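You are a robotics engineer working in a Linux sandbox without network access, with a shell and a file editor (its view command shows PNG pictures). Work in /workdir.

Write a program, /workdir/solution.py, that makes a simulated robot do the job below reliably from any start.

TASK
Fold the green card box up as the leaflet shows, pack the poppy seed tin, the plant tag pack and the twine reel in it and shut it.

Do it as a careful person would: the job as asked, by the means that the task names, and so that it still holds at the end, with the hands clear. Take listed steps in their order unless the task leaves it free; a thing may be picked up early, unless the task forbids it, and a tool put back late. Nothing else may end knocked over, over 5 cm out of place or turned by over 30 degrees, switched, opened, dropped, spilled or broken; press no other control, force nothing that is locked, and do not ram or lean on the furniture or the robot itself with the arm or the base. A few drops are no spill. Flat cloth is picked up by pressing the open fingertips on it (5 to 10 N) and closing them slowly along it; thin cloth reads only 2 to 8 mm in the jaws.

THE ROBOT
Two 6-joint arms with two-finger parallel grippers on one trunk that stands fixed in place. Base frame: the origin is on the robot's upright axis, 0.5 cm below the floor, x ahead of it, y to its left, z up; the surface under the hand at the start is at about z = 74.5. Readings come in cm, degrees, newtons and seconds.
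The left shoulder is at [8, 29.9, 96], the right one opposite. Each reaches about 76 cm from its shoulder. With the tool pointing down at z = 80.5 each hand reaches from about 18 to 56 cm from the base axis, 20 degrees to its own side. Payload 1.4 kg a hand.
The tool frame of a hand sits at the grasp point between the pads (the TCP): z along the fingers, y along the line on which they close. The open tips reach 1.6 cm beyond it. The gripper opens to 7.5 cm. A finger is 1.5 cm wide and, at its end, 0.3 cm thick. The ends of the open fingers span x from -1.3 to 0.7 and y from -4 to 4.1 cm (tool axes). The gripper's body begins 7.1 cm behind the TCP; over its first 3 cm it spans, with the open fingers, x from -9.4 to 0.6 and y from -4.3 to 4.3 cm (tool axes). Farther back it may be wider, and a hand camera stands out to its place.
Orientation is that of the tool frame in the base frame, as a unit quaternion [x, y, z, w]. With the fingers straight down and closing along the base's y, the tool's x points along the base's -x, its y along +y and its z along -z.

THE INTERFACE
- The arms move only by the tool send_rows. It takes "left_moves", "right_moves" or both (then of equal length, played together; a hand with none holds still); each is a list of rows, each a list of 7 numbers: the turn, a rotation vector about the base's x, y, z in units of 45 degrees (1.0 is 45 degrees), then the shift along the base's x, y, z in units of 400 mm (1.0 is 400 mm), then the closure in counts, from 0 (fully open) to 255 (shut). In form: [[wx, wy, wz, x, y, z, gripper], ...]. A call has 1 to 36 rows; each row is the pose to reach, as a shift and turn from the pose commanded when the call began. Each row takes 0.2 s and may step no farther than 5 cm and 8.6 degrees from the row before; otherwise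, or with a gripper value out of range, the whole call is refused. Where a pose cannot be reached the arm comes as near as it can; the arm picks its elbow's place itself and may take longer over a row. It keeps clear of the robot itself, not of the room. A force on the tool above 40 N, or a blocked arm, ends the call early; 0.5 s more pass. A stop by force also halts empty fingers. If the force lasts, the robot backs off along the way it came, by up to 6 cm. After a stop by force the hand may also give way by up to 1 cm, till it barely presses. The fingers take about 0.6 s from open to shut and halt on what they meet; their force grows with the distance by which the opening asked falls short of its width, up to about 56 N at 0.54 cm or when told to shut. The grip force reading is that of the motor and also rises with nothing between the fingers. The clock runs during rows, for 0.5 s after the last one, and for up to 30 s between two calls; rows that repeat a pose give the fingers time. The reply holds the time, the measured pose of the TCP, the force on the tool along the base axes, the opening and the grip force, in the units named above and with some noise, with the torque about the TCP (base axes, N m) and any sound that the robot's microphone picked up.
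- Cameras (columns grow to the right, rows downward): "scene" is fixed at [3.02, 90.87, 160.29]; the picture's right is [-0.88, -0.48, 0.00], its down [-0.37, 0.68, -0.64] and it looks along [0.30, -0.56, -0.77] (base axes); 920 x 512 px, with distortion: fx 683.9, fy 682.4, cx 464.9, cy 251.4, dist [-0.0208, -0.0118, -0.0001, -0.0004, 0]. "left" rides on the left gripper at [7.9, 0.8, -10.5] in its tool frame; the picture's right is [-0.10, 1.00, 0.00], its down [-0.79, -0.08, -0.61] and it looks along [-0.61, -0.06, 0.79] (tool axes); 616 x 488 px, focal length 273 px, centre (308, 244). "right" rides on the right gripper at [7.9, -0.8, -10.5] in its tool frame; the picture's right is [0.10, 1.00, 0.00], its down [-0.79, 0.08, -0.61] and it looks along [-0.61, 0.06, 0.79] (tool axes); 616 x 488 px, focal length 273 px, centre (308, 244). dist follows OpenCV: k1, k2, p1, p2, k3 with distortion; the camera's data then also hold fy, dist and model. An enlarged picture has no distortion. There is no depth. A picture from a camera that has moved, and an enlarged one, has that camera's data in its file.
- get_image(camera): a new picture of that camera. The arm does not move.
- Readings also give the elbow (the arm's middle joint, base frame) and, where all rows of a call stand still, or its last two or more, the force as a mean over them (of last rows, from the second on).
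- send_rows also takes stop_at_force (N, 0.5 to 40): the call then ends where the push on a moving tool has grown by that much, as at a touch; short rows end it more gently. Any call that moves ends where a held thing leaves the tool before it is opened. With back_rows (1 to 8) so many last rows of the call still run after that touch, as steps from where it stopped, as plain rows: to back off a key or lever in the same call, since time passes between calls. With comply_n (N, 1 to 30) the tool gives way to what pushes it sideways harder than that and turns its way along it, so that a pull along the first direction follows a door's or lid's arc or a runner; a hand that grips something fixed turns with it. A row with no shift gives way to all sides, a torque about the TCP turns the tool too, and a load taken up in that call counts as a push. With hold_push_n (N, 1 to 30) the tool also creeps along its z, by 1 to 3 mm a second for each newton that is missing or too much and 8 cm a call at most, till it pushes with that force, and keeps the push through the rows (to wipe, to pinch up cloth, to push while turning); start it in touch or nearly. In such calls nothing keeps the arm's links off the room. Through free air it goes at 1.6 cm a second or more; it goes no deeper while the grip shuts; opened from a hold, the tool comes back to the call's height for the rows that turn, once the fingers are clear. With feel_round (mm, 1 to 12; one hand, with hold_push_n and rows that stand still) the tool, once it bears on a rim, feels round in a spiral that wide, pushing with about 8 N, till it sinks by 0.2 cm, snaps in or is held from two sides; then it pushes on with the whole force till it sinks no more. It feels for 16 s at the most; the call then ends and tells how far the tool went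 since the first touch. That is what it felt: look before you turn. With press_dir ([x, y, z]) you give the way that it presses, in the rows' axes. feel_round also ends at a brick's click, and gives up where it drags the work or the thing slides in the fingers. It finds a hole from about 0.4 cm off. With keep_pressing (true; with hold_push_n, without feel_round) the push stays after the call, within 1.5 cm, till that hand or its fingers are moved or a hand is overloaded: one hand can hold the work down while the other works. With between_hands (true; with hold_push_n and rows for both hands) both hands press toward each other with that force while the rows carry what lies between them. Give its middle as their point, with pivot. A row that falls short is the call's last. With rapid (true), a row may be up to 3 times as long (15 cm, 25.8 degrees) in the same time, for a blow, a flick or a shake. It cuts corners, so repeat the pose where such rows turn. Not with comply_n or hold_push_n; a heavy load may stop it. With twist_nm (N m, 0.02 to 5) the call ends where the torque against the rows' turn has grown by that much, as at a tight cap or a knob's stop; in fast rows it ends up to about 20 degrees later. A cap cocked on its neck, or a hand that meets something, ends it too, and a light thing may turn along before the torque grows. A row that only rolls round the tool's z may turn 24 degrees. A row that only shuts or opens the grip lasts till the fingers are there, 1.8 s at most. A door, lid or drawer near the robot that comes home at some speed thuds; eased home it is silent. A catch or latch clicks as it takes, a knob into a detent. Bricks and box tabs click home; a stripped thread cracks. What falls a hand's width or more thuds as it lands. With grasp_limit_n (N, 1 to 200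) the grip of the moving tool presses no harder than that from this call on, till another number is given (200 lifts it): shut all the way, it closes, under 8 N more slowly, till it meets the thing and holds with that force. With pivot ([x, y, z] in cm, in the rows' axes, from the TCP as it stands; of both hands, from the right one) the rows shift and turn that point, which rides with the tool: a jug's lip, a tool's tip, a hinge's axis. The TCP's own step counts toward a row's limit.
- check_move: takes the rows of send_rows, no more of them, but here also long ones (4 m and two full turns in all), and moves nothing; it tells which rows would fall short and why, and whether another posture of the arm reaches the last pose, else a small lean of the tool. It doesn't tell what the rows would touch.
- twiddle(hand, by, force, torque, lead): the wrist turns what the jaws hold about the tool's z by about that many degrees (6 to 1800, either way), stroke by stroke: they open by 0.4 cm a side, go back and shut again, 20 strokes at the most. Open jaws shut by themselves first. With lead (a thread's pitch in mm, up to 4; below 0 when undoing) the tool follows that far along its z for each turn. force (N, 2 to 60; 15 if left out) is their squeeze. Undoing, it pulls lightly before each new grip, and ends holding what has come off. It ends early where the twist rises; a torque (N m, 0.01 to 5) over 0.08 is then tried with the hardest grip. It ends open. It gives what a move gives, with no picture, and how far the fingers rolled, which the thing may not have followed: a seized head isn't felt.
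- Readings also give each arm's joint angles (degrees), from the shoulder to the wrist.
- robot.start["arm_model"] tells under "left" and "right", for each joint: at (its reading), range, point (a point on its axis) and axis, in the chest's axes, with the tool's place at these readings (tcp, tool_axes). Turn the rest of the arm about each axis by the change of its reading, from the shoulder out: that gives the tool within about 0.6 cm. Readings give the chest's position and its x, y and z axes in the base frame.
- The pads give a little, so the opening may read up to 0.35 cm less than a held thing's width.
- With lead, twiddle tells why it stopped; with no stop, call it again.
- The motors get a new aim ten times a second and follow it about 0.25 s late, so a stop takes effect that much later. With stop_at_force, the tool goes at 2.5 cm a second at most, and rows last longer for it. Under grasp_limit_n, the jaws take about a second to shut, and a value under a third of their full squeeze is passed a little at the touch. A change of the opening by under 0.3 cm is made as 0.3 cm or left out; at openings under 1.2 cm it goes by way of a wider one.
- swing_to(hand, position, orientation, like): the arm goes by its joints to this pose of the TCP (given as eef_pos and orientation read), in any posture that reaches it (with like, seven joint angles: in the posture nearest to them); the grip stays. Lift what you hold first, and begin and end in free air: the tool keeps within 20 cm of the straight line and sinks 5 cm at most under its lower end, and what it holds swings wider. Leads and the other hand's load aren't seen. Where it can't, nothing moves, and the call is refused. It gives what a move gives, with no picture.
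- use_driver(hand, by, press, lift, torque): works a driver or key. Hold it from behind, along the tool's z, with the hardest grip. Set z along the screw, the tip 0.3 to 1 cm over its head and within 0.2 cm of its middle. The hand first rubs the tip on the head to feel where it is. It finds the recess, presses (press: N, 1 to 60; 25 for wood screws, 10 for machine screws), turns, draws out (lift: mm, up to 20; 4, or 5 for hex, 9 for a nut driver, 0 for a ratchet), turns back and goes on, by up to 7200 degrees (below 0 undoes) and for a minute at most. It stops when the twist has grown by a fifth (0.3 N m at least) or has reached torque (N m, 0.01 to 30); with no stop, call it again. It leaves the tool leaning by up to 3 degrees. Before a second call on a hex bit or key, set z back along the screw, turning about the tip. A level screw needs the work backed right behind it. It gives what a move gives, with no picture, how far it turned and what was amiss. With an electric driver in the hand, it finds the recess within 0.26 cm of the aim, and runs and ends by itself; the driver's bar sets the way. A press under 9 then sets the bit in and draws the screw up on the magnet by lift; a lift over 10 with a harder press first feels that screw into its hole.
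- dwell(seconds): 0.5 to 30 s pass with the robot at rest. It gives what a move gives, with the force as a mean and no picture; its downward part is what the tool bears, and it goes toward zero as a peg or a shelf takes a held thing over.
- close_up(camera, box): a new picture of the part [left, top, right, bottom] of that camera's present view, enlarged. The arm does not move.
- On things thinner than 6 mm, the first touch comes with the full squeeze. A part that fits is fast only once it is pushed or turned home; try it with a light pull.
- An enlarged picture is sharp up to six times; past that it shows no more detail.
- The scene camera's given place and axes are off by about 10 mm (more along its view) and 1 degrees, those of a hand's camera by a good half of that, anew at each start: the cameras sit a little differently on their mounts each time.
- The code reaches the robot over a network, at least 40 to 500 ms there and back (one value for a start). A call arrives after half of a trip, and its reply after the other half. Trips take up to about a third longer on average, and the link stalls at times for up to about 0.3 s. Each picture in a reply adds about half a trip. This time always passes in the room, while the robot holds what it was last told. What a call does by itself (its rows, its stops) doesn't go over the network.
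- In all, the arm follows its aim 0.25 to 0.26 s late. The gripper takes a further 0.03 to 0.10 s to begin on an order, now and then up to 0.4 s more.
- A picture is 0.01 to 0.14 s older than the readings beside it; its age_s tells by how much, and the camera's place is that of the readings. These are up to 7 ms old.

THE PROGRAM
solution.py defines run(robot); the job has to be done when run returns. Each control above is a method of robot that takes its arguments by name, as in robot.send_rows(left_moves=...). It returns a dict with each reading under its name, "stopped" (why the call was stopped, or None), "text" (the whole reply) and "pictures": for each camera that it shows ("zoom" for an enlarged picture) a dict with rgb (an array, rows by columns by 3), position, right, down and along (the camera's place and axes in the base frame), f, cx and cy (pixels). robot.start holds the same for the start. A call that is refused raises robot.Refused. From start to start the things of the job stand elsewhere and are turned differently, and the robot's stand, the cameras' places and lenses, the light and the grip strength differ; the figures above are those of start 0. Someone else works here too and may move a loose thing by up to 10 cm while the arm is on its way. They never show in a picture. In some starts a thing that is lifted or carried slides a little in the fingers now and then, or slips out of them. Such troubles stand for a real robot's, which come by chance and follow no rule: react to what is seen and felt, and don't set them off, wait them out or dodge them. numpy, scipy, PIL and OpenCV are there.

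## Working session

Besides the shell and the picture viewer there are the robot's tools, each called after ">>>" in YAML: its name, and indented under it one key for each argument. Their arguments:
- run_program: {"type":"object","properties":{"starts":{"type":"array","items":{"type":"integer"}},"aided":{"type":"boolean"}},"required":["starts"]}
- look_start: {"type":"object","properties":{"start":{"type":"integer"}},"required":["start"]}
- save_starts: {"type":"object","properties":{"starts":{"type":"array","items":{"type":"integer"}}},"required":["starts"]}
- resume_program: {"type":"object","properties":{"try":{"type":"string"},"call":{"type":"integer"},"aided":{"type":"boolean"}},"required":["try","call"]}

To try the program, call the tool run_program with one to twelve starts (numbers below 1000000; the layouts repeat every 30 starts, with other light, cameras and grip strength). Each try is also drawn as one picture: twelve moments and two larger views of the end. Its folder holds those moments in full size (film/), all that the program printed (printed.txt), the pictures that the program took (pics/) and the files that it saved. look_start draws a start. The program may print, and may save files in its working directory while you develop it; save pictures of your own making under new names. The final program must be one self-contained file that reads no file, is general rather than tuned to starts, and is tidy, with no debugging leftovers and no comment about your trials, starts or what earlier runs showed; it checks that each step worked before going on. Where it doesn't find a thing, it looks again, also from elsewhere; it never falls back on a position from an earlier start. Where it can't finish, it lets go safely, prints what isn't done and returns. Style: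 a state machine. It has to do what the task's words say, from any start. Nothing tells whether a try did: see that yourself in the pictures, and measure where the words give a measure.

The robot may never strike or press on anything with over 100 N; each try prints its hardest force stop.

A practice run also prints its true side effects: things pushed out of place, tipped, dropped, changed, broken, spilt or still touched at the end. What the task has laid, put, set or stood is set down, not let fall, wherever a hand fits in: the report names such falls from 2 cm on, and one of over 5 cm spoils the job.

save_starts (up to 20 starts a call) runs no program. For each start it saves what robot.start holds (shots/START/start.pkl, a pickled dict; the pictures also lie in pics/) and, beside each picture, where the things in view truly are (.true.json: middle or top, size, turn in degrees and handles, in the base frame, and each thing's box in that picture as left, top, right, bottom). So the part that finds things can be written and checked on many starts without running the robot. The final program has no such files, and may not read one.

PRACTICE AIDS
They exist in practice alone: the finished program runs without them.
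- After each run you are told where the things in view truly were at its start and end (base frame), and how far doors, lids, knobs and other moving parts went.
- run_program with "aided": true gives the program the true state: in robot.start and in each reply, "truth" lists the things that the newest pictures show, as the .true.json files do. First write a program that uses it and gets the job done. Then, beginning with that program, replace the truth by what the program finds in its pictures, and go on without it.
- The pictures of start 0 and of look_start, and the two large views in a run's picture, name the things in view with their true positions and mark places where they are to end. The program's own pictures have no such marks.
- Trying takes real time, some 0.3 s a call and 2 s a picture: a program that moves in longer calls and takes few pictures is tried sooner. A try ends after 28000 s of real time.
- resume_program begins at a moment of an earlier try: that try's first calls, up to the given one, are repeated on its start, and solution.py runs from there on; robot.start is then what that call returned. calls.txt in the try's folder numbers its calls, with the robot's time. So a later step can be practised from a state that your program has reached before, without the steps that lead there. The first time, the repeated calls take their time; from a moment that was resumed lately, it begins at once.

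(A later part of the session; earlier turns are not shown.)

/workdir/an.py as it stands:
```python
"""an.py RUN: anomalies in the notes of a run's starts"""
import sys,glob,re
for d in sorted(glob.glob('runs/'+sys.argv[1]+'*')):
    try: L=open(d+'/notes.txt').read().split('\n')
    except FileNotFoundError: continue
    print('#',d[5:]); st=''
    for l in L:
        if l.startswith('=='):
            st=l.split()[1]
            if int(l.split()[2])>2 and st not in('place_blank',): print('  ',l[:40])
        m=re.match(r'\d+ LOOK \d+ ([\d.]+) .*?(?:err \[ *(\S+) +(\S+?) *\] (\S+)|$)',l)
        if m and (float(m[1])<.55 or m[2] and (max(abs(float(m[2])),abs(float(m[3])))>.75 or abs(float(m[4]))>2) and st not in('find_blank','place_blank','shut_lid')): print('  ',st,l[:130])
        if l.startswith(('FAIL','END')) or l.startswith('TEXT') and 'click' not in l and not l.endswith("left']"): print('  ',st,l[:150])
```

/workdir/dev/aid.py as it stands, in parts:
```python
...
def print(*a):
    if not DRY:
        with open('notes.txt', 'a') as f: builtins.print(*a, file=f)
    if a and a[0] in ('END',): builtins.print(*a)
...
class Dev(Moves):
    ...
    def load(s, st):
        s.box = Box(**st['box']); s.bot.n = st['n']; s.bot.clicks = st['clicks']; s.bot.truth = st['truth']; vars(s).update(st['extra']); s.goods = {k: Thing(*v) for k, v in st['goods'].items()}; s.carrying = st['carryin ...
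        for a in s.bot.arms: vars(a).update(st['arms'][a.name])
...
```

>>> run_program:
  starts: [30,31,33,36,38,39,40,41,42,43]
  aided: true

```text
start 30: the program ran to its end; ended at 1142 s after 853 calls; force stops 1, the hardest at 40 N; side effects: none; picture: runs/096_start30/film.png
truly, at the start (base frame, cm): green card box middle [35.3, 22.8, 74.6], turned -87.0 degrees; poppy seed tin middle [25.6, -6.9, 75.9], turned -83.0 degrees; green card box inside top [35.5, 22.9, 74.8], turned -87.0 degrees; plant tag pack middle [33.9, -5.9, 75.8], turned -79.0 degrees; twine reel middle [42.2, -5.0, 75.9], turned -83.0 degrees; goods tray middle [33.9, -5.9, 75.0], turned -83.0 degrees; green card box right front ear middle [26.8, 10.3, 74.6], turned to -0.0 degrees (shut 90.0, open 0.0); green card box right side middle [36.1, 10.9, 74.6], turned to 0.0 degrees (shut 90.0, open 0.0); green card box front wall middle [26.3, 22.3, 74.6], turned to -0.0 degrees (shut 90.0, open 0.0); green card box wall top middle [23.6, 22.1, 74.6], turned to -0.0 degrees (shut 90.0, open 0.0); green card box inner wall middle [21.0, 22.0, 74.6], turned to 0.0 degrees (shut 90.0, open 0.0); green card box left side middle [34.6, 34.8, 74.6], turned to 0.0 degrees (shut 90.0, open 0.0); green card box left front ear middle [25.4, 34.3, 74.6], turned to -0.0 degrees (shut 90.0, open 0.0); green card box back wall middle [44.4, 23.4, 74.6], turned to -0.0 degrees (shut 90.0, open 0.0); green card box right back ear middle [45.0, 11.4, 74.6], turned to 0.0 degrees (shut 90.0, open 0.0); green card box left back ear middle [43.6, 35.4, 74.6], turned to 0.0 degrees (shut 90.0, open 0.0)
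truly, at the end (base frame, cm): green card box inside top [39.0, 15.3, 74.8], turned -91.0 degrees; moisture meter middle [22.2, -60.4, 91.5], turned 97.0 degrees; green card box left side middle [39.0, 24.9, 77.0], turned to 90.4 degrees (shut 90.0, open 0.0); green card box left lid wing middle [39.5, 24.4, 77.2], turned to 92.3 degrees (shut 90.0, open 0.0); green card box wall top middle [32.5, 15.4, 79.3], turned to 90.7 degrees (shut 90.0, open 0.0); green card box front wall middle [32.2, 15.4, 77.0], turned to 89.4 degrees (shut 90.0, open 0.0); green card box lid middle [39.6, 15.3, 79.0], turned to 95.5 degrees (shut 90.0, open 0.0); green card box lid flap middle [33.3, 15.4, 76.8], turned to 84.1 degrees (shut 90.0, open 0.0); green card box back wall middle [45.6, 15.2, 77.0], turned to 87.5 degrees (shut 90.0, open 0.0); green card box right side middle [38.7, 5.6, 77.0], turned to 89.8 degrees (shut 90.0, open 0.0); seedling tray middle [49.5, -61.5, 94.2], turned 97.0 degrees; goods tray middle [35.9, -5.7, 75.0], turned -83.0 degrees; seed box leaflet middle [58.6, 60.2, 87.7], turned -95.0 degrees
truly, parts that move: green card box right front ear turns from 90 (shut) to 0 (open) degrees: -0 at the start, -9.1 to 127.1 on the way, 89.6 at the end; green card box right side turns from 90 (shut) to 0 (open) degrees: 0 at the start, 0 to 138.9 on the way, 89.8 at the end; green card box front wall turns from 90 (shut) to 0 (open) degrees: -0 at the start, -0 to 90.6 on the way, 89.4 at the end; green card box wall top turns from 90 (shut) to 0 (open) degrees: -0 at the start, -0 to 98.6 on the way, 90.7 at the end; green card box inner wall turns from 90 (shut) to 0 (open) degrees: 0 at the start, 0 to 108.8 on the way, 88.4 at the end; green card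 box left side turns from 90 (shut) to 0 (open) degrees: 0 at the start, 0 to 143.5 on the way, 90.4 at the end; green card box left front ear turns from 90 (shut) to 0 (open) degrees: -0 at the start, -20.6 to 133.9 on the way, 89.6 at the end; green card box back wall turns from 90 (shut) to 0 (open) degrees: -0 at the start, -0.8 to 90.6 on the way, 87.5 at the end
END {'place_blank': 4, 'right_side': 3, 'recover': 2, 'right_front_ear': 3, 'pack_reel': 3} finish

start 31: the program ran to its end; ended at 1025 s after 781 calls; force stops 0; side effects: none; picture: runs/096_start31/film.png
truly, at the start (base frame, cm): green card box middle [48.7, 17.5, 73.6], turned -85.0 degrees; poppy seed tin middle [41.2, -9.2, 74.7], turned -85.0 degrees; green card box inside top [48.9, 17.5, 73.7], turned -85.0 degrees; plant tag pack middle [49.4, -8.5, 74.7], turned -81.0 degrees; twine reel middle [57.5, -7.8, 74.9], turned -85.0 degrees; moisture meter middle [35.8, -62.6, 90.4], turned 95.0 degrees; green card box inner wall middle [34.4, 16.3, 73.6], turned to 0.0 degrees (shut 90.0, open 0.0); green card box wall top middle [37.1, 16.6, 73.6], turned to -0.0 degrees (shut 90.0, open 0.0); green card box front wall middle [39.7, 16.8, 73.6], turned to -0.0 degrees (shut 90.0, open 0.0); green card box right front ear middle [40.5, 4.8, 73.6], turned to -0.0 degrees (shut 90.0, open 0.0); green card box left front ear middle [38.5, 28.7, 73.6], turned to -0.0 degrees (shut 90.0, open 0.0); seedling tray middle [63.0, -64.6, 92.7], turned 95.0 degrees; green card box right side middle [49.7, 5.5, 73.6], turned to 0.0 degrees (shut 90.0, open 0.0); green card box left side middle [47.8, 29.5, 73.6], turned to 0.0 degrees (shut 90.0, open 0.0); green card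 box back wall middle [57.7, 18.3, 73.6], turned to -0.0 degrees (shut 90.0, open 0.0); green card box right back ear middle [58.7, 6.3, 73.6], turned to 0.0 degrees (shut 90.0, open 0.0)
truly, at the end (base frame, cm): moisture meter middle [35.8, -62.6, 90.4], turned 95.0 degrees; green card box left side middle [40.0, 22.6, 75.9], turned to 90.5 degrees (shut 90.0, open 0.0); green card box left lid wing middle [40.5, 22.1, 76.2], turned to 93.0 degrees (shut 90.0, open 0.0); green card box wall top middle [33.3, 13.3, 78.3], turned to 88.6 degrees (shut 90.0, open 0.0); green card box front wall middle [32.9, 13.3, 75.9], turned to 89.4 degrees (shut 90.0, open 0.0); green card box inner wall middle [33.6, 13.2, 76.0], turned to 90.5 degrees (shut 90.0, open 0.0); green card box lid middle [40.3, 12.9, 78.0], turned to 95.5 degrees (shut 90.0, open 0.0); green card box lid flap middle [34.1, 13.2, 75.7], turned to 84.1 degrees (shut 90.0, open 0.0); green card box back wall middle [46.4, 12.7, 75.9], turned to 87.5 degrees (shut 90.0, open 0.0); green card box right lid wing middle [39.7, 3.8, 76.2], turned to 90.6 degrees (shut 90.0, open 0.0); green card box right side middle [39.2, 3.3, 75.9], turned to 89.8 degrees (shut 90.0, open 0.0); copper watering jug middle [15.1, -70.6, 95.7], turned -65.0 degrees; goods tray middle [49.4, -8.5, 74.0], turned -85.0 degrees
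truly, parts that move: green card box inner wall turns from 90 (shut) to 0 (open) degrees: 0 at the start, 0 to 108.7 on the way, 90.5 at the end; green card box wall top turns from 90 (shut) to 0 (open) degrees: -0 at the start, -0 to 98.4 on the way, 88.6 at the end; green card box front wall turns from 90 (shut) to 0 (open) degrees: -0 at the start, -0 to 90.6 on the way, 89.4 at the end; green card box right front ear turns from 90 (shut) to 0 (open) degrees: -0 at the start, -5.3 to 114.2 on the way, 89.6 at the end; green card box left front ear turns from 90 (shut) to 0 (open) degrees: -0 at the start, -14.2 to 131.6 on the way, 89.6 at the end; green card box right side turns from 90 (shut) to 0 (open) degrees: 0 at the start, 0 to 137 on the way, 89.8 at the end; green card box left side turns from 90 (shut) to 0 (open) degrees: 0 at the start, 0 to 141.3 on the way, 90.5 at the end; green card box back wall turns from 90 (shut) to 0 (open) degrees: -0 at the start, -0.8 to 90.6 on the way, 87.5 at the end
END {'place_blank': 4} finish

start 33: the program ran to its end; ended at 1172 s after 862 calls; force stops 0; side effects: none; picture: runs/096_start33/film.png
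truly, at the start (base frame, cm): green card box middle [39.2, 28.5, 75.0], turned -19.0 degrees; poppy seed tin middle [31.1, -6.5, 76.2], turned -93.0 degrees; green card box inside top [39.3, 28.7, 75.2], turned -19.0 degrees; plant tag pack middle [39.9, -7.1, 76.1], turned -89.0 degrees; twine reel middle [48.8, -7.6, 76.2], turned -93.0 degrees; goods tray middle [39.9, -7.1, 75.5], turned -93.0 degrees; green card box front wall middle [36.3, 20.0, 75.0], turned to -0.0 degrees (shut 90.0, open 0.0); green card box wall top middle [35.4, 17.4, 75.0], turned to -0.0 degrees (shut 90.0, open 0.0); green card box left front ear middle [24.9, 23.7, 75.0], turned to -0.0 degrees (shut 90.0, open 0.0); green card box inner wall middle [34.5, 15.0, 75.0], turned to -0.0 degrees (shut 90.0, open 0.0); green card box left side middle [27.9, 32.5, 75.0], turned to 0.0 degrees (shut 90.0, open 0.0); green card box right front ear middle [47.5, 15.8, 75.0], turned to -0.0 degrees (shut 90.0, open 0.0); green card box back wall middle [42.2, 37.0, 75.0], turned to -0.0 degrees (shut 90.0, open 0.0); green card box left back ear middle [30.8, 40.9, 75.0], turned to 0.0 degrees (shut 90.0, open 0.0); green card box right side middle [50.6, 24.6, 75.0], turned to 0.0 degrees (shut 90.0, open 0.0); green card box right back ear middle [53.5, 33.1, 75.0], turned to 0.0 degrees (shut 90.0, open 0.0)
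truly, at the end (base frame, cm): moisture meter middle [18.8, -58.6, 91.9], turned 87.0 degrees; green card box left side middle [38.7, 22.4, 77.4], turned to 91.3 degrees (shut 90.0, open 0.0); green card box left lid wing middle [39.2, 21.9, 77.6], turned to 93.2 degrees (shut 90.0, open 0.0); green card box wall top middle [32.2, 12.9, 79.7], turned to 94.7 degrees (shut 90.0, open 0.0); green card box lid middle [39.3, 12.8, 79.4], turned to 95.5 degrees (shut 90.0, open 0.0); green card box front wall middle [31.9, 12.9, 77.4], turned to 89.4 degrees (shut 90.0, open 0.0); green card box inner wall middle [32.6, 12.9, 77.4], turned to 84.4 degrees (shut 90.0, open 0.0); green card box lid flap middle [33.1, 12.9, 77.2], turned to 84.1 degrees (shut 90.0, open 0.0); green card box back wall middle [45.3, 12.7, 77.4], turned to 87.5 degrees (shut 90.0, open 0.0); goods tray middle [39.9, -7.1, 75.5], turned -93.0 degrees; green card box right side middle [38.5, 3.1, 77.4], turned to 89.8 degrees (shut 90.0, open 0.0); copper watering jug middle [-2.8, -63.7, 97.1], turned -73.0 degrees
truly, parts that move: green card box front wall turns from 90 (shut) to 0 (open) degrees: -0 at the start, -0 to 90.6 on the way, 89.4 at the end; green card box wall top turns from 90 (shut) to 0 (open) degrees: -0 at the start, -0 to 98.6 on the way, 94.7 at the end; green card box left front ear turns from 90 (shut) to 0 (open) degrees: -0 at the start, -21.9 to 129.7 on the way, 89.6 at the end; green card box inner wall turns from 90 (shut) to 0 (open) degrees: -0 at the start, -0 to 107 on the way, 84.4 at the end; green card box left side turns from 90 (shut) to 0 (open) degrees: 0 at the start, 0 to 144 on the way, 91.3 at the end; green card box right front ear turns from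 90 (shut) to 0 (open) degrees: -0 at the start, -10.1 to 110.7 on the way, 89.6 at the end; green card box back wall turns from 90 (shut) to 0 (open) degrees: -0 at the start, -0.7 to 90.6 on the way, 87.5 at the end; green card box left back ear turns from 90 (shut) to 0 (open) degrees: 0 at the start, -21.8 to 152.5 on the way, 89.5 at the end
END {'place_blank': 7, 'front_wall': 3} finish

start 36: the program ran to its end; ended at 1294 s after 755 calls; force stops 0; side effects: none; picture: runs/096_start36/film.png
truly, at the start (base frame, cm): green card box middle [37.8, 21.5, 74.8], turned -105.0 degrees; poppy seed tin middle [25.2, -8.9, 76.1], turned -89.0 degrees; green card box inside top [37.9, 21.4, 75.0], turned -105.0 degrees; plant tag pack middle [33.5, -8.8, 76.0], turned -85.0 degrees; twine reel middle [41.8, -8.7, 76.1], turned -89.0 degrees; green card box front wall middle [29.1, 23.9, 74.8], turned to -0.0 degrees (shut 90.0, open 0.0); green card box right side middle [34.6, 9.9, 74.8], turned to 0.0 degrees (shut 90.0, open 0.0); green card box wall top middle [26.5, 24.6, 74.8], turned to -0.0 degrees (shut 90.0, open 0.0); green card box right front ear middle [25.7, 12.4, 74.8], turned to -0.0 degrees (shut 90.0, open 0.0); green card box inner wall middle [23.9, 25.3, 74.8], turned to 0.0 degrees (shut 90.0, open 0.0); green card box back wall middle [46.5, 19.1, 74.8], turned to -0.0 degrees (shut 90.0, open 0.0); green card box right back ear middle [43.2, 7.5, 74.8], turned to 0.0 degrees (shut 90.0, open 0.0); green card box left side middle [41.0, 33.1, 74.8], turned to 0.0 degrees (shut 90.0, open 0.0); goods tray middle [33.5, -8.8, 75.3], turned -89.0 degrees; green card box left front ear middle [32.0, 35.5, 74.8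], turned to -0.0 degrees (shut 90.0, open 0.0); green card box left back ear middle [49.6, 30.7, 74.8], turned to 0.0 degrees (shut 90.0, open 0.0)
truly, at the end (base frame, cm): green card box inside top [37.8, 11.9, 75.0], turned -90.0 degrees; green card box left side middle [37.6, 21.4, 77.2], turned to 91.4 degrees (shut 90.0, open 0.0); green card box left lid wing middle [38.1, 21.0, 77.5], turned to 93.3 degrees (shut 90.0, open 0.0); moisture meter middle [16.1, -61.8, 91.6], turned 91.0 degrees; green card box wall top middle [31.3, 11.8, 79.5], turned to 94.3 degrees (shut 90.0, open 0.0); green card box front wall middle [31.0, 11.8, 77.2], turned to 89.4 degrees (shut 90.0, open 0.0); green card box lid middle [38.4, 11.9, 79.2], turned to 95.4 degrees (shut 90.0, open 0.0); green card box inner wall middle [31.7, 11.8, 77.2], turned to 84.8 degrees (shut 90.0, open 0.0); green card box lid flap middle [32.2, 11.8, 77.0], turned to 84.2 degrees (shut 90.0, open 0.0); green card box back wall middle [44.4, 11.9, 77.2], turned to 87.5 degrees (shut 90.0, open 0.0); goods tray middle [33.5, -8.8, 75.3], turned -89.0 degrees; green card box right side middle [37.7, 2.2, 77.2], turned to 89.8 degrees (shut 90.0, open 0.0); seed box leaflet middle [63.8, 53.9, 88.0], turned -103.0 degrees
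truly, parts that move: green card box front wall turns from 90 (shut) to 0 (open) degrees: -0 at the start, -0 to 90.6 on the way, 89.4 at the end; green card box right side turns from 90 (shut) to 0 (open) degrees: 0 at the start, 0 to 141.6 on the way, 89.8 at the end; green card box wall top turns from 90 (shut) to 0 (open) degrees: -0 at the start, -0 to 98.3 on the way, 94.3 at the end; green card box right front ear turns from 90 (shut) to 0 (open) degrees: -0 at the start, -14.9 to 115.3 on the way, 89.6 at the end; green card box inner wall turns from 90 (shut) to 0 (open) degrees: 0 at the start, 0 to 108.5 on the way, 84.8 at the end; green card box back wall turns from 90 (shut) to 0 (open) degrees: -0 at the start, -0.8 to 90.6 on the way, 87.5 at the end; green card box right back ear turns from 90 (shut) to 0 (open) degrees: 0 at the start, -14.9 to 170.4 on the way, 89.6 at the end; green card box left side turns from 90 (shut) to 0 (open) degrees: 0 at the start, 0 to 143 on the way, 91.4 at the end
END {'place_blank': 3} finish

start 38: the program ran to its end; ended at 1124 s after 752 calls; force stops 0; side effects: none; picture: runs/096_start38/film.png
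truly, at the start (base frame, cm): green card box middle [49.3, 24.3, 73.5], turned -87.0 degrees; poppy seed tin middle [41.2, -2.2, 74.7], turned -87.0 degrees; green card box inside top [49.5, 24.4, 73.6], turned -87.0 degrees; plant tag pack middle [49.3, -1.7, 74.7], turned -83.0 degrees; twine reel middle [57.3, -1.2, 74.7], turned -87.0 degrees; moisture meter middle [34.3, -55.4, 90.3], turned 93.0 degrees; green card box inner wall middle [35.0, 23.5, 73.5], turned to 0.0 degrees (shut 90.0, open 0.0); green card box wall top middle [37.6, 23.7, 73.5], turned to -0.0 degrees (shut 90.0, open 0.0); green card box front wall middle [40.3, 23.8, 73.5], turned to -0.0 degrees (shut 90.0, open 0.0); green card box right front ear middle [40.8, 11.8, 73.5], turned to -0.0 degrees (shut 90.0, open 0.0); green card box left front ear middle [39.4, 35.8, 73.5], turned to -0.0 degrees (shut 90.0, open 0.0); green card box right side middle [50.0, 12.3, 73.5], turned to 0.0 degrees (shut 90.0, open 0.0); green card box left side middle [48.6, 36.3, 73.5], turned to 0.0 degrees (shut 90.0, open 0.0); green card box back wall middle [58.3, 24.9, 73.5], turned to -0.0 degrees (shut 90.0, open 0.0); green card box right back ear middle [58.9, 12.9, 73.5], turned to 0.0 degrees (shut 90.0, open 0.0); goods tray middle [49.3, -1.7, 73.9], turned -87.0 degrees
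truly, at the end (base frame, cm): moisture meter middle [34.3, -55.4, 90.3], turned 93.0 degrees; green card box left side middle [36.4, 28.5, 75.8], turned to 90.3 degrees (shut 90.0, open 0.0); green card box left lid wing middle [37.0, 28.0, 76.1], turned to 92.5 degrees (shut 90.0, open 0.0); green card box wall top middle [30.4, 18.6, 78.2], turned to 91.6 degrees (shut 90.0, open 0.0); green card box lid middle [37.5, 18.9, 77.8], turned to 95.5 degrees (shut 90.0, open 0.0); green card box front wall middle [30.1, 18.6, 75.8], turned to 89.4 degrees (shut 90.0, open 0.0); green card box inner wall middle [30.8, 18.7, 75.8], turned to 87.5 degrees (shut 90.0, open 0.0); green card box lid flap middle [31.3, 18.7, 75.6], turned to 84.1 degrees (shut 90.0, open 0.0); green card box back wall middle [43.5, 19.1, 75.8], turned to 87.5 degrees (shut 90.0, open 0.0); green card box right side middle [37.1, 9.2, 75.8], turned to 89.8 degrees (shut 90.0, open 0.0); copper watering jug middle [13.5, -62.9, 95.6], turned -67.0 degrees; seedling tray middle [61.5, -58.1, 92.8], turned 93.0 degrees; goods tray middle [49.3, -1.7, 73.9], turned -87.0 degrees
truly, parts that move: green card box inner wall turns from 90 (shut) to 0 (open) degrees: 0 at the start, 0 to 108.3 on the way, 87.5 at the end; green card box wall top turns from 90 (shut) to 0 (open) degrees: -0 at the start, -0 to 98.5 on the way, 91.6 at the end; green card box front wall turns from 90 (shut) to 0 (open) degrees: -0 at the start, -0 to 90.6 on the way, 89.4 at the end; green card box right front ear turns from 90 (shut) to 0 (open) degrees: -0 at the start, -8.6 to 111.6 on the way, 89.6 at the end; green card box left front ear turns from 90 (shut) to 0 (open) degrees: -0 at the start, -22.7 to 125.9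 on the way, 89.6 at the end; green card box right side turns from 90 (shut) to 0 (open) degrees: 0 at the start, 0 to 138.6 on the way, 89.8 at the end; green card box left side turns from 90 (shut) to 0 (open) degrees: 0 at the start, 0 to 144.3 on the way, 90.3 at the end; green card box back wall turns from 90 (shut) to 0 (open) degrees: -0 at the start, -0.8 to 90.6 on the way, 87.5 at the end
END {'place_blank': 4} finish

start 39: the program ran to its end; ended at 1055 s after 803 calls; force stops 0; side effects: none; picture: runs/096_start39/film.png
truly, at the start (base frame, cm): green card box middle [38.9, 20.1, 73.6], turned -96.0 degrees; poppy seed tin middle [29.4, -10.0, 74.8], turned -86.0 degrees; green card box inside top [39.1, 20.1, 73.7], turned -96.0 degrees; plant tag pack middle [37.5, -9.4, 74.7], turned -82.0 degrees; twine reel middle [45.6, -8.9, 74.8], turned -86.0 degrees; goods tray middle [37.5, -9.4, 74.0], turned -86.0 degrees; green card box right side middle [37.7, 8.1, 73.6], turned to 0.0 degrees (shut 90.0, open 0.0); green card box right front ear middle [28.5, 9.0, 73.6], turned to -0.0 degrees (shut 90.0, open 0.0); green card box front wall middle [29.9, 21.0, 73.6], turned to -0.0 degrees (shut 90.0, open 0.0); green card box wall top middle [27.2, 21.2, 73.6], turned to -0.0 degrees (shut 90.0, open 0.0); green card box inner wall middle [24.6, 21.5, 73.6], turned to 0.0 degrees (shut 90.0, open 0.0); green card box right back ear middle [46.7, 7.3, 73.6], turned to 0.0 degrees (shut 90.0, open 0.0); green card box left front ear middle [30.9, 32.9, 73.6], turned to -0.0 degrees (shut 90.0, open 0.0); green card box left side middle [40.1, 32.1, 73.6], turned to 0.0 degrees (shut 90.0, open 0.0); green card box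 back wall middle [47.9, 19.2, 73.6], turned to -0.0 degrees (shut 90.0, open 0.0); green card box right lid wing middle [55.6, 7.5, 73.6], turned to 0.0 degrees (shut 90.0, open 0.0)
truly, at the end (base frame, cm): green card box left side middle [38.8, 21.5, 75.9], turned to 91.0 degrees (shut 90.0, open 0.0); green card box left lid wing middle [39.3, 21.0, 76.2], turned to 93.6 degrees (shut 90.0, open 0.0); moisture meter middle [23.2, -63.3, 90.4], turned 94.0 degrees; green card box wall top middle [32.6, 11.8, 78.3], turned to 91.2 degrees (shut 90.0, open 0.0); green card box lid middle [39.6, 11.9, 78.0], turned to 95.5 degrees (shut 90.0, open 0.0); green card box front wall middle [32.3, 11.7, 75.9], turned to 89.4 degrees (shut 90.0, open 0.0); green card box lid flap middle [33.4, 11.8, 75.7], turned to 84.1 degrees (shut 90.0, open 0.0); green card box back wall middle [45.7, 12.0, 75.9], turned to 87.5 degrees (shut 90.0, open 0.0); goods tray middle [37.5, -9.4, 74.0], turned -86.0 degrees; green card box right side middle [39.1, 2.2, 75.9], turned to 89.8 degrees (shut 90.0, open 0.0); seed box leaflet middle [57.9, 56.5, 86.7], turned -85.0 degrees; seedling tray middle [50.4, -65.7, 92.6], turned 94.0 degrees
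truly, parts that move: green card box right side turns from 90 (shut) to 0 (open) degrees: 0 at the start, 0 to 141.8 on the way, 89.8 at the end; green card box right front ear turns from 90 (shut) to 0 (open) degrees: -0 at the start, -15.9 to 115.7 on the way, 89.6 at the end; green card box front wall turns from 90 (shut) to 0 (open) degrees: -0 at the start, -0 to 90.6 on the way, 89.4 at the end; green card box wall top turns from 90 (shut) to 0 (open) degrees: -0 at the start, -0 to 98.3 on the way, 91.2 at the end; green card box inner wall turns from 90 (shut) to 0 (open) degrees: 0 at the start, 0 to 103.1 on the way, 87.9 at the end; green card box right back ear turns from 90 (shut) to 0 (open) degrees: 0 at the start, -15.9 to 159.2 on the way, 89.5 at the end; green card box left front ear turns from 90 (shut) to 0 (open) degrees: -0 at the start, -11.9 to 132.3 on the way, 89.6 at the end; green card box left side turns from 90 (shut) to 0 (open) degrees: 0 at the start, 0 to 140.2 on the way, 91 at the end
END {'place_blank': 4, 'right_front_ear': 3} finish

start 40: the program ran to its end; ended at 1069 s after 790 calls; force stops 0; side effects: none; picture: runs/096_start40/film.png
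truly, at the start (base frame, cm): green card box middle [40.0, 11.5, 73.4], turned -95.0 degrees; poppy seed tin middle [27.7, -17.3, 74.6], turned -86.0 degrees; green card box inside top [40.2, 11.5, 73.6], turned -95.0 degrees; plant tag pack middle [36.4, -16.7, 74.5], turned -82.0 degrees; twine reel middle [45.1, -16.1, 74.7], turned -86.0 degrees; green card box front wall middle [31.0, 12.3, 73.4], turned to -0.0 degrees (shut 90.0, open 0.0); green card box left front ear middle [31.9, 24.3, 73.4], turned to -0.0 degrees (shut 90.0, open 0.0); green card box wall top middle [28.3, 12.6, 73.4], turned to -0.0 degrees (shut 90.0, open 0.0); green card box left side middle [41.1, 23.4, 73.4], turned to 0.0 degrees (shut 90.0, open 0.0); green card box inner wall middle [25.7, 12.8, 73.4], turned to 0.0 degrees (shut 90.0, open 0.0); green card box back wall middle [49.0, 10.6, 73.4], turned to -0.0 degrees (shut 90.0, open 0.0); green card box left back ear middle [50.1, 22.6, 73.4], turned to 0.0 degrees (shut 90.0, open 0.0); green card box right front ear middle [29.7, 0.4, 73.4], turned to -0.0 degrees (shut 90.0, open 0.0); green card box right side middle [38.9, -0.5, 73.4], turned to 0.0 degrees (shut 90.0, open 0.0); goods tray middle [36.4, -16.7, 73.9], turned -86.0 degrees; green card box right back ear middle [47.8, -1.3, 73.4], turned to 0.0 degrees (shut 90.0, open 0.0)
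truly, at the end (base frame, cm): green card box inside top [38.3, 11.3, 73.6], turned -90.0 degrees; green card box left side middle [38.2, 20.9, 75.8], turned to 90.6 degrees (shut 90.0, open 0.0); green card box left lid wing middle [38.7, 20.4, 76.0], turned to 92.8 degrees (shut 90.0, open 0.0); green card box wall top middle [31.8, 11.3, 78.1], turned to 88.8 degrees (shut 90.0, open 0.0); green card box lid middle [38.8, 11.3, 77.8], turned to 95.5 degrees (shut 90.0, open 0.0); goods tray middle [36.7, -16.8, 73.9], turned -86.0 degrees; green card box front wall middle [31.4, 11.3, 75.8], turned to 89.4 degrees (shut 90.0, open 0.0); green card box lid flap middle [32.6, 11.3, 75.5], turned to 84.1 degrees (shut 90.0, open 0.0); moisture meter middle [22.1, -70.6, 90.3], turned 94.0 degrees; green card box back wall middle [44.9, 11.3, 75.8], turned to 87.5 degrees (shut 90.0, open 0.0); green card box right lid wing middle [38.6, 2.1, 76.0], turned to 90.5 degrees (shut 90.0, open 0.0); green card box right side middle [38.1, 1.6, 75.8], turned to 89.8 degrees (shut 90.0, open 0.0); seed box leaflet middle [64.0, 49.3, 86.5], turned -84.0 degrees
truly, parts that move: green card box front wall turns from 90 (shut) to 0 (open) degrees: -0 at the start, -0 to 90.6 on the way, 89.4 at the end; green card box left front ear turns from 90 (shut) to 0 (open) degrees: -0 at the start, -13.3 to 122.5 on the way, 89.6 at the end; green card box wall top turns from 90 (shut) to 0 (open) degrees: -0 at the start, -0 to 98.3 on the way, 88.8 at the end; green card box left side turns from 90 (shut) to 0 (open) degrees: 0 at the start, 0 to 140.9 on the way, 90.6 at the end; green card box inner wall turns from 90 (shut) to 0 (open) degrees: 0 at the start, 0 to 109.7 on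 the way, 90.3 at the end; green card box back wall turns from 90 (shut) to 0 (open) degrees: -0 at the start, -0.7 to 90.6 on the way, 87.5 at the end; green card box left back ear turns from 90 (shut) to 0 (open) degrees: 0 at the start, -13.3 to 156.4 on the way, 90 at the end; green card box right front ear turns from 90 (shut) to 0 (open) degrees: -0 at the start, -10.5 to 119.8 on the way, 89.6 at the end
END {'place_blank': 3} finish

start 41: the program ran to its end; ended at 965 s after 760 calls; force stops 0; side effects: none; picture: runs/096_start41/film.png
truly, at the start (base frame, cm): green card box middle [40.2, 14.0, 73.9], turned -86.0 degrees; poppy seed tin middle [32.4, -12.6, 75.1], turned -86.0 degrees; green card box inside top [40.3, 14.0, 74.1], turned -86.0 degrees; plant tag pack middle [40.5, -12.0, 75.0], turned -82.0 degrees; twine reel middle [48.6, -11.4, 75.2], turned -86.0 degrees; moisture meter middle [26.4, -65.9, 90.7], turned 94.0 degrees; green card box front wall middle [31.2, 13.4, 73.9], turned to -0.0 degrees (shut 90.0, open 0.0); green card box wall top middle [28.5, 13.2, 73.9], turned to -0.0 degrees (shut 90.0, open 0.0); green card box inner wall middle [25.8, 13.0, 73.9], turned to 0.0 degrees (shut 90.0, open 0.0); green card box left front ear middle [30.1, 25.3, 73.9], turned to -0.0 degrees (shut 90.0, open 0.0); green card box right front ear middle [31.8, 1.4, 73.9], turned to -0.0 degrees (shut 90.0, open 0.0); green card box left side middle [39.3, 26.0, 73.9], turned to 0.0 degrees (shut 90.0, open 0.0); green card box right side middle [41.0, 2.0, 73.9], turned to 0.0 degrees (shut 90.0, open 0.0); green card box back wall middle [49.2, 14.7, 73.9], turned to -0.0 degrees (shut 90.0, open 0.0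); green card box left back ear middle [48.2, 26.6, 73.9], turned to 0.0 degrees (shut 90.0, open 0.0); copper watering jug middle [5.6, -73.8, 96.0], turned -66.0 degrees
truly, at the end (base frame, cm): green card box left side middle [38.7, 21.4, 76.3], turned to 91.2 degrees (shut 90.0, open 0.0); green card box left lid wing middle [39.2, 20.9, 76.5], turned to 92.7 degrees (shut 90.0, open 0.0); moisture meter middle [26.4, -65.9, 90.7], turned 94.0 degrees; green card box wall top middle [32.4, 11.7, 78.6], turned to 88.9 degrees (shut 90.0, open 0.0); green card box lid middle [39.5, 11.8, 78.3], turned to 95.5 degrees (shut 90.0, open 0.0); green card box front wall middle [32.1, 11.7, 76.3], turned to 89.4 degrees (shut 90.0, open 0.0); green card box lid flap middle [33.3, 11.8, 76.1], turned to 84.2 degrees (shut 90.0, open 0.0); goods tray middle [40.5, -12.0, 74.3], turned -86.0 degrees; green card box back wall middle [45.5, 11.9, 76.3], turned to 87.5 degrees (shut 90.0, open 0.0); green card box right side middle [38.9, 2.2, 76.3], turned to 89.8 degrees (shut 90.0, open 0.0); seed box leaflet middle [63.5, 51.4, 87.0], turned -88.0 degrees; seedling tray middle [53.6, -68.2, 93.5], turned 94.0 degrees
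truly, parts that move: green card box front wall turns from 90 (shut) to 0 (open) degrees: -0 at the start, -0 to 90.6 on the way, 89.4 at the end; green card box wall top turns from 90 (shut) to 0 (open) degrees: -0 at the start, -0 to 98.2 on the way, 88.9 at the end; green card box inner wall turns from 90 (shut) to 0 (open) degrees: 0 at the start, 0 to 109.2 on the way, 90.3 at the end; green card box left front ear turns from 90 (shut) to 0 (open) degrees: -0 at the start, -19.8 to 128.7 on the way, 89.6 at the end; green card box right front ear turns from 90 (shut) to 0 (open) degrees: -0 at the start, -8.3 to 116.2 on the way, 89.6 at the end; green card box left side turns from 90 (shut) to 0 (open) degrees: 0 at the start, 0 to 143.3 on the way, 91.2 at the end; green card box right side turns from 90 (shut) to 0 (open) degrees: 0 at the start, 0 to 138.5 on the way, 89.8 at the end; green card box back wall turns from 90 (shut) to 0 (open) degrees: -0 at the start, -0.8 to 90.6 on the way, 87.5 at the end
END {'place_blank': 3, 'pack_tin': 3, 'recover': 1} finish

start 42: the program ran to its end; ended at 1100 s after 736 calls; force stops 0; side effects: none; picture: runs/096_start42/film.png
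truly, at the start (base frame, cm): green card box middle [47.4, 20.6, 73.6], turned -107.0 degrees; poppy seed tin middle [33.6, -9.4, 74.9], turned -90.0 degrees; green card box inside top [47.5, 20.5, 73.8], turned -107.0 degrees; plant tag pack middle [42.4, -9.4, 74.8], turned -86.0 degrees; twine reel middle [51.1, -9.3, 74.9], turned -90.0 degrees; moisture meter middle [24.6, -62.2, 90.5], turned 90.0 degrees; green card box right front ear middle [35.0, 11.8, 73.6], turned to -0.0 degrees (shut 90.0, open 0.0); seedling tray middle [51.7, -66.3, 92.8], turned 90.0 degrees; green card box inner wall middle [33.6, 24.8, 73.6], turned to 0.0 degrees (shut 90.0, open 0.0); green card box wall top middle [36.2, 24.0, 73.6], turned to -0.0 degrees (shut 90.0, open 0.0); green card box front wall middle [38.7, 23.2, 73.6], turned to -0.0 degrees (shut 90.0, open 0.0); green card box right side middle [43.9, 9.1, 73.6], turned to 0.0 degrees (shut 90.0, open 0.0); green card box right back ear middle [52.4, 6.5, 73.6], turned to 0.0 degrees (shut 90.0, open 0.0); green card box left front ear middle [42.0, 34.7, 73.6], turned to -0.0 degrees (shut 90.0, open 0.0); goods tray middle [42.4, -9.4, 74.1], turned -90.0 degrees; green card box back wall middle [56.0, 17.9, 73.6], turned to -0.0 degrees (shut 90.0, open 0.0)
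truly, at the end (base frame, cm): moisture meter middle [24.6, -62.2, 90.5], turned 90.0 degrees; green card box left side middle [39.4, 21.0, 76.0], turned to 91.2 degrees (shut 90.0, open 0.0); green card box left lid wing middle [39.9, 20.5, 76.2], turned to 93.6 degrees (shut 90.0, open 0.0); green card box wall top middle [32.8, 11.6, 78.3], turned to 90.4 degrees (shut 90.0, open 0.0); green card box lid middle [39.8, 11.4, 78.0], turned to 95.5 degrees (shut 90.0, open 0.0); green card box front wall middle [32.4, 11.6, 76.0], turned to 89.4 degrees (shut 90.0, open 0.0); green card box lid flap middle [33.6, 11.6, 75.7], turned to 84.2 degrees (shut 90.0, open 0.0); green card box back wall middle [45.9, 11.2, 76.0], turned to 87.5 degrees (shut 90.0, open 0.0); goods tray middle [42.4, -9.4, 74.1], turned -90.0 degrees; green card box right side middle [38.8, 1.8, 76.0], turned to 89.8 degrees (shut 90.0, open 0.0); seedling tray middle [51.7, -66.3, 92.8], turned 90.0 degrees; copper watering jug middle [3.4, -68.7, 95.7], turned -70.0 degrees
truly, parts that move: green card box right front ear turns from 90 (shut) to 0 (open) degrees: -0 at the start, -5.7 to 112.4 on the way, 89.6 at the end; green card box inner wall turns from 90 (shut) to 0 (open) degrees: 0 at the start, 0 to 108.6 on the way, 88.7 at the end; green card box wall top turns from 90 (shut) to 0 (open) degrees: -0 at the start, -0 to 98.3 on the way, 90.4 at the end; green card box front wall turns from 90 (shut) to 0 (open) degrees: -0 at the start, -0 to 90.6 on the way, 89.4 at the end; green card box right side turns from 90 (shut) to 0 (open) degrees: 0 at the start, 0 to 137.2 on the way, 89.8 at the end; green card box right back ear turns from 90 (shut) to 0 (open) degrees: 0 at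 the start, -5.7 to 161.7 on the way, 89.5 at the end; green card box left front ear turns from 90 (shut) to 0 (open) degrees: -0 at the start, -12.5 to 131.1 on the way, 89.6 at the end; green card box back wall turns from 90 (shut) to 0 (open) degrees: -0 at the start, -0.6 to 90.6 on the way, 87.5 at the end
END {'place_blank': 3} finish

start 43: the program ran to its end; ended at 1287 s after 788 calls; force stops 0; side effects: none; picture: runs/096_start43/film.png
truly, at the start (base frame, cm): green card box middle [48.3, 27.3, 74.4], turned -101.0 degrees; poppy seed tin middle [35.2, -4.3, 75.5], turned -83.0 degrees; green card box inside top [48.5, 27.3, 74.6], turned -101.0 degrees; plant tag pack middle [44.1, -3.3, 75.5], turned -79.0 degrees; twine reel middle [53.0, -2.2, 75.7], turned -83.0 degrees; moisture meter middle [33.1, -56.7, 91.2], turned 96.0 degrees; green card box wall top middle [36.8, 29.6, 74.4], turned to -0.0 degrees (shut 90.0, open 0.0); green card box inner wall middle [34.2, 30.1, 74.4], turned to 0.0 degrees (shut 90.0, open 0.0); green card box front wall middle [39.5, 29.1, 74.4], turned to -0.0 degrees (shut 90.0, open 0.0); green card box right front ear middle [36.9, 17.3, 74.4], turned to -0.0 degrees (shut 90.0, open 0.0); green card box left front ear middle [41.6, 40.9, 74.4], turned to -0.0 degrees (shut 90.0, open 0.0); green card box right side middle [46.0, 15.5, 74.4], turned to 0.0 degrees (shut 90.0, open 0.0); green card box left side middle [50.6, 39.1, 74.4], turned to 0.0 degrees (shut 90.0, open 0.0); green card box back wall middle [57.2, 25.6, 74.4], turned to -0.0 degrees (shut 90.0, open 0.0); green card box right back ear middle [54.8, 13.8, 74.4], turned to 0.0 degrees (shut 90.0, open 0.0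); green card box left back ear middle [59.4, 37.4, 74.4], turned to 0.0 degrees (shut 90.0, open 0.0)
truly, at the end (base frame, cm): green card box inside top [37.9, 18.0, 74.6], turned -90.0 degrees; moisture meter middle [33.1, -56.7, 91.2], turned 96.0 degrees; green card box left side middle [37.6, 27.7, 76.8], turned to 89.8 degrees (shut 90.0, open 0.0); green card box left lid wing middle [38.1, 27.1, 77.0], turned to 92.3 degrees (shut 90.0, open 0.0); green card box wall top middle [31.4, 17.9, 79.1], turned to 91.2 degrees (shut 90.0, open 0.0); green card box lid middle [38.4, 18.0, 78.8], turned to 95.5 degrees (shut 90.0, open 0.0); green card box front wall middle [31.0, 17.9, 76.8], turned to 89.4 degrees (shut 90.0, open 0.0); green card box lid flap middle [32.2, 17.9, 76.5], turned to 84.1 degrees (shut 90.0, open 0.0); green card box back wall middle [44.5, 18.0, 76.8], turned to 87.5 degrees (shut 90.0, open 0.0); green card box right lid wing middle [38.3, 8.8, 77.0], turned to 91.1 degrees (shut 90.0, open 0.0); green card box right side middle [37.8, 8.3, 76.8], turned to 89.8 degrees (shut 90.0, open 0.0); copper watering jug middle [12.6, -65.1, 96.5], turned -64.0 degrees; goods tray middle [44.8, -3.2, 74.9], turned -83.0 degrees; seedling tray middle [60.4, -58.2, 93.9], turned 96.0 degrees
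truly, parts that move: green card box wall top turns from 90 (shut) to 0 (open) degrees: -0 at the start, -0 to 98.5 on the way, 91.2 at the end; green card box inner wall turns from 90 (shut) to 0 (open) degrees: 0 at the start, 0 to 105.4 on the way, 87.9 at the end; green card box front wall turns from 90 (shut) to 0 (open) degrees: -0 at the start, -0 to 90.6 on the way, 89.4 at the end; green card box right front ear turns from 90 (shut) to 0 (open) degrees: -0 at the start, -10.3 to 113 on the way, 89.6 at the end; green card box left front ear turns from 90 (shut) to 0 (open) degrees: -0 at the start, -23.7 to 128 on the way, 89.6 at the end; green card box right side turns from 90 (shut) to 0 (open) degrees: 0 at the start, 0 to 139.4 on the way, 89.8 at the end; green card box left side turns from 90 (shut) to 0 (open) degrees: 0 at the start, 0 to 144.6 on the way, 89.8 at the end; green card box back wall turns from 90 (shut) to 0 (open) degrees: -0 at the start, -0.8 to 90.6 on the way, 87.5 at the end
END {'place_blank': 4} finish
```

```bash
cd /workdir; python3 an.py 096 | grep -v -e END -e '^#.*XX' | head -50; cat > gd.py <<'E'
"""gd.py RUN: goods in the box frame when last seen"""
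import sys,pickle,glob,numpy as np
for d in sorted(glob.glob('runs/'+sys.argv[1]+'*')):
    G={}; box=None
    for n,name,tag,r,_,A in pickle.load(open(d+'/log.pkl','rb')):
        T={t['name']:t for t in r.get('truth') or []}
        box=T.get('green card box inside',box)
        for k in ('poppy seed tin','plant tag pack','twine reel'):
            if k in T and box and 'green card box inside' in T:
                a=np.radians(box['yaw']+90); e=np.array(T[k]['centre'])-box.get('centre',box.get('top'))
                G[k]='%s(%.1f %.1f %.1f t%d y%d)%s'%(k[-3:],e[0]*np.cos(a)+e[1]*np.sin(a),e[1]*np.cos(a)-e[0]*np.sin(a),e[2],T[k]['tilt'],(T[k]['yaw']-box['yaw']+90)%180-90,tag[:4])
    print(d[5:],*G.values())
E
python3 gd.py 095; python3 gd.py 096
```

```text
# 096_start30
   right_side TEXT 135 ['stopped in row 6 (right hand): the force on the tool passed its limit at 40 N (the readings are from after the stop)']
   right_side FAIL right_side 135 Trouble('stopped in row 6 (right hand): the force on the tool passed its limit at 40 N (the readings are from after the stop); the
   == right_side 3 202 t 218.5
   right_front_ear 340 LOOK 12 0.44 [44.  16.8] 0 err [-0.1  0.2] -0.3 side- 81/74 fear- 20/39 bear+ 0/-8
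   == right_front_ear 3 368 t 419.8
   pack_reel FAIL pack_reel 718 Trouble('the fingers have not got hold of the twine reel')
   == pack_reel 3 767 t 1036.0
# 096_start31
# 096_start33
   == front_wall 3 490 t 589.7
# 096_start36
# 096_start38
# 096_start39
   == right_front_ear 3 354 t 393.6
# 096_start40
# 096_start41
   pack_tin FAIL pack_tin 557 Trouble('the poppy seed tin is no longer where it was')
   == pack_tin 3 606 t 789.6
# 096_start42
# 096_start43
095_start18 tin(3.1 4.4 0.9 t0 y-38)fini ack(-2.5 -0.3 0.9 t0 y-1)fini eel(3.0 -4.7 1.0 t0 y-84)fini
095_start35 tin(2.3 4.5 0.9 t0 y-87)fini ack(-1.2 -1.1 1.0 t0 y-2)fini eel(2.5 -4.4 1.0 t0 y46)fini
095_start37 tin(1.7 4.3 1.0 t0 y-87)fini ack(-2.1 -2.3 0.9 t0 y-1)fini eel(2.6 -4.5 1.1 t0 y-61)fini
095_start58 tin(2.5 4.2 1.0 t0 y-45)fini ack(-2.7 -0.1 1.0 t0 y0)fini eel(2.6 -4.6 1.0 t0 y-87)fini
096_start30 tin(1.8 4.1 1.0 t0 y-84)fini ack(-2.5 -2.2 0.9 t0 y-1)fini eel(2.9 -4.2 1.0 t0 y42)fini
096_start31 tin(3.0 4.5 0.9 t0 y-28)fini ack(-2.4 0.3 0.9 t0 y2)fini eel(2.9 -4.5 1.1 t0 y-41)fini
096_start33 tin(2.4 4.2 0.9 t0 y-50)shut ack(-2.4 0.0 0.8 t0 y-1)shut eel(3.0 -4.5 0.9 t0 y-85)shut
096_start36 tin(1.9 3.9 1.0 t0 y-53)fini ack(-2.6 -2.2 0.9 t0 y-1)fini eel(2.9 -4.4 1.0 t0 y-85)fini
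096_start38 tin(1.2 4.1 1.0 t0 y-88)fini ack(-2.4 -1.9 1.0 t0 y0)fini eel(3.0 -4.5 1.0 t0 y-48)fini
096_start39 tin(2.4 4.0 1.0 t0 y-48)fini ack(-2.2 0.0 0.9 t0 y-1)fini eel(3.5 -4.6 1.0 t0 y-84)fini
096_start40 tin(2.0 4.0 0.9 t0 y-47)fini ack(-2.7 -0.5 0.8 t0 y-1)fini eel(2.6 -4.5 1.0 t0 y-70)pres
096_start41 tin(2.0 3.7 0.9 t0 y2)fini ack(-2.5 0.3 0.8 t0 y1)fini eel(2.9 -4.6 1.1 t0 y-76)fini
096_start42 tin(2.4 4.7 1.0 t0 y-38)fini ack(-2.5 -0.2 0.9 t0 y-1)fini eel(3.4 -4.5 0.9 t0 y-79)fini
096_start43 tin(2.2 4.3 0.8 t0 y89)fini ack(-2.6 -2.2 0.8 t0 y1)fini eel(2.4 -4.3 1.0 t0 y-59)fini
```

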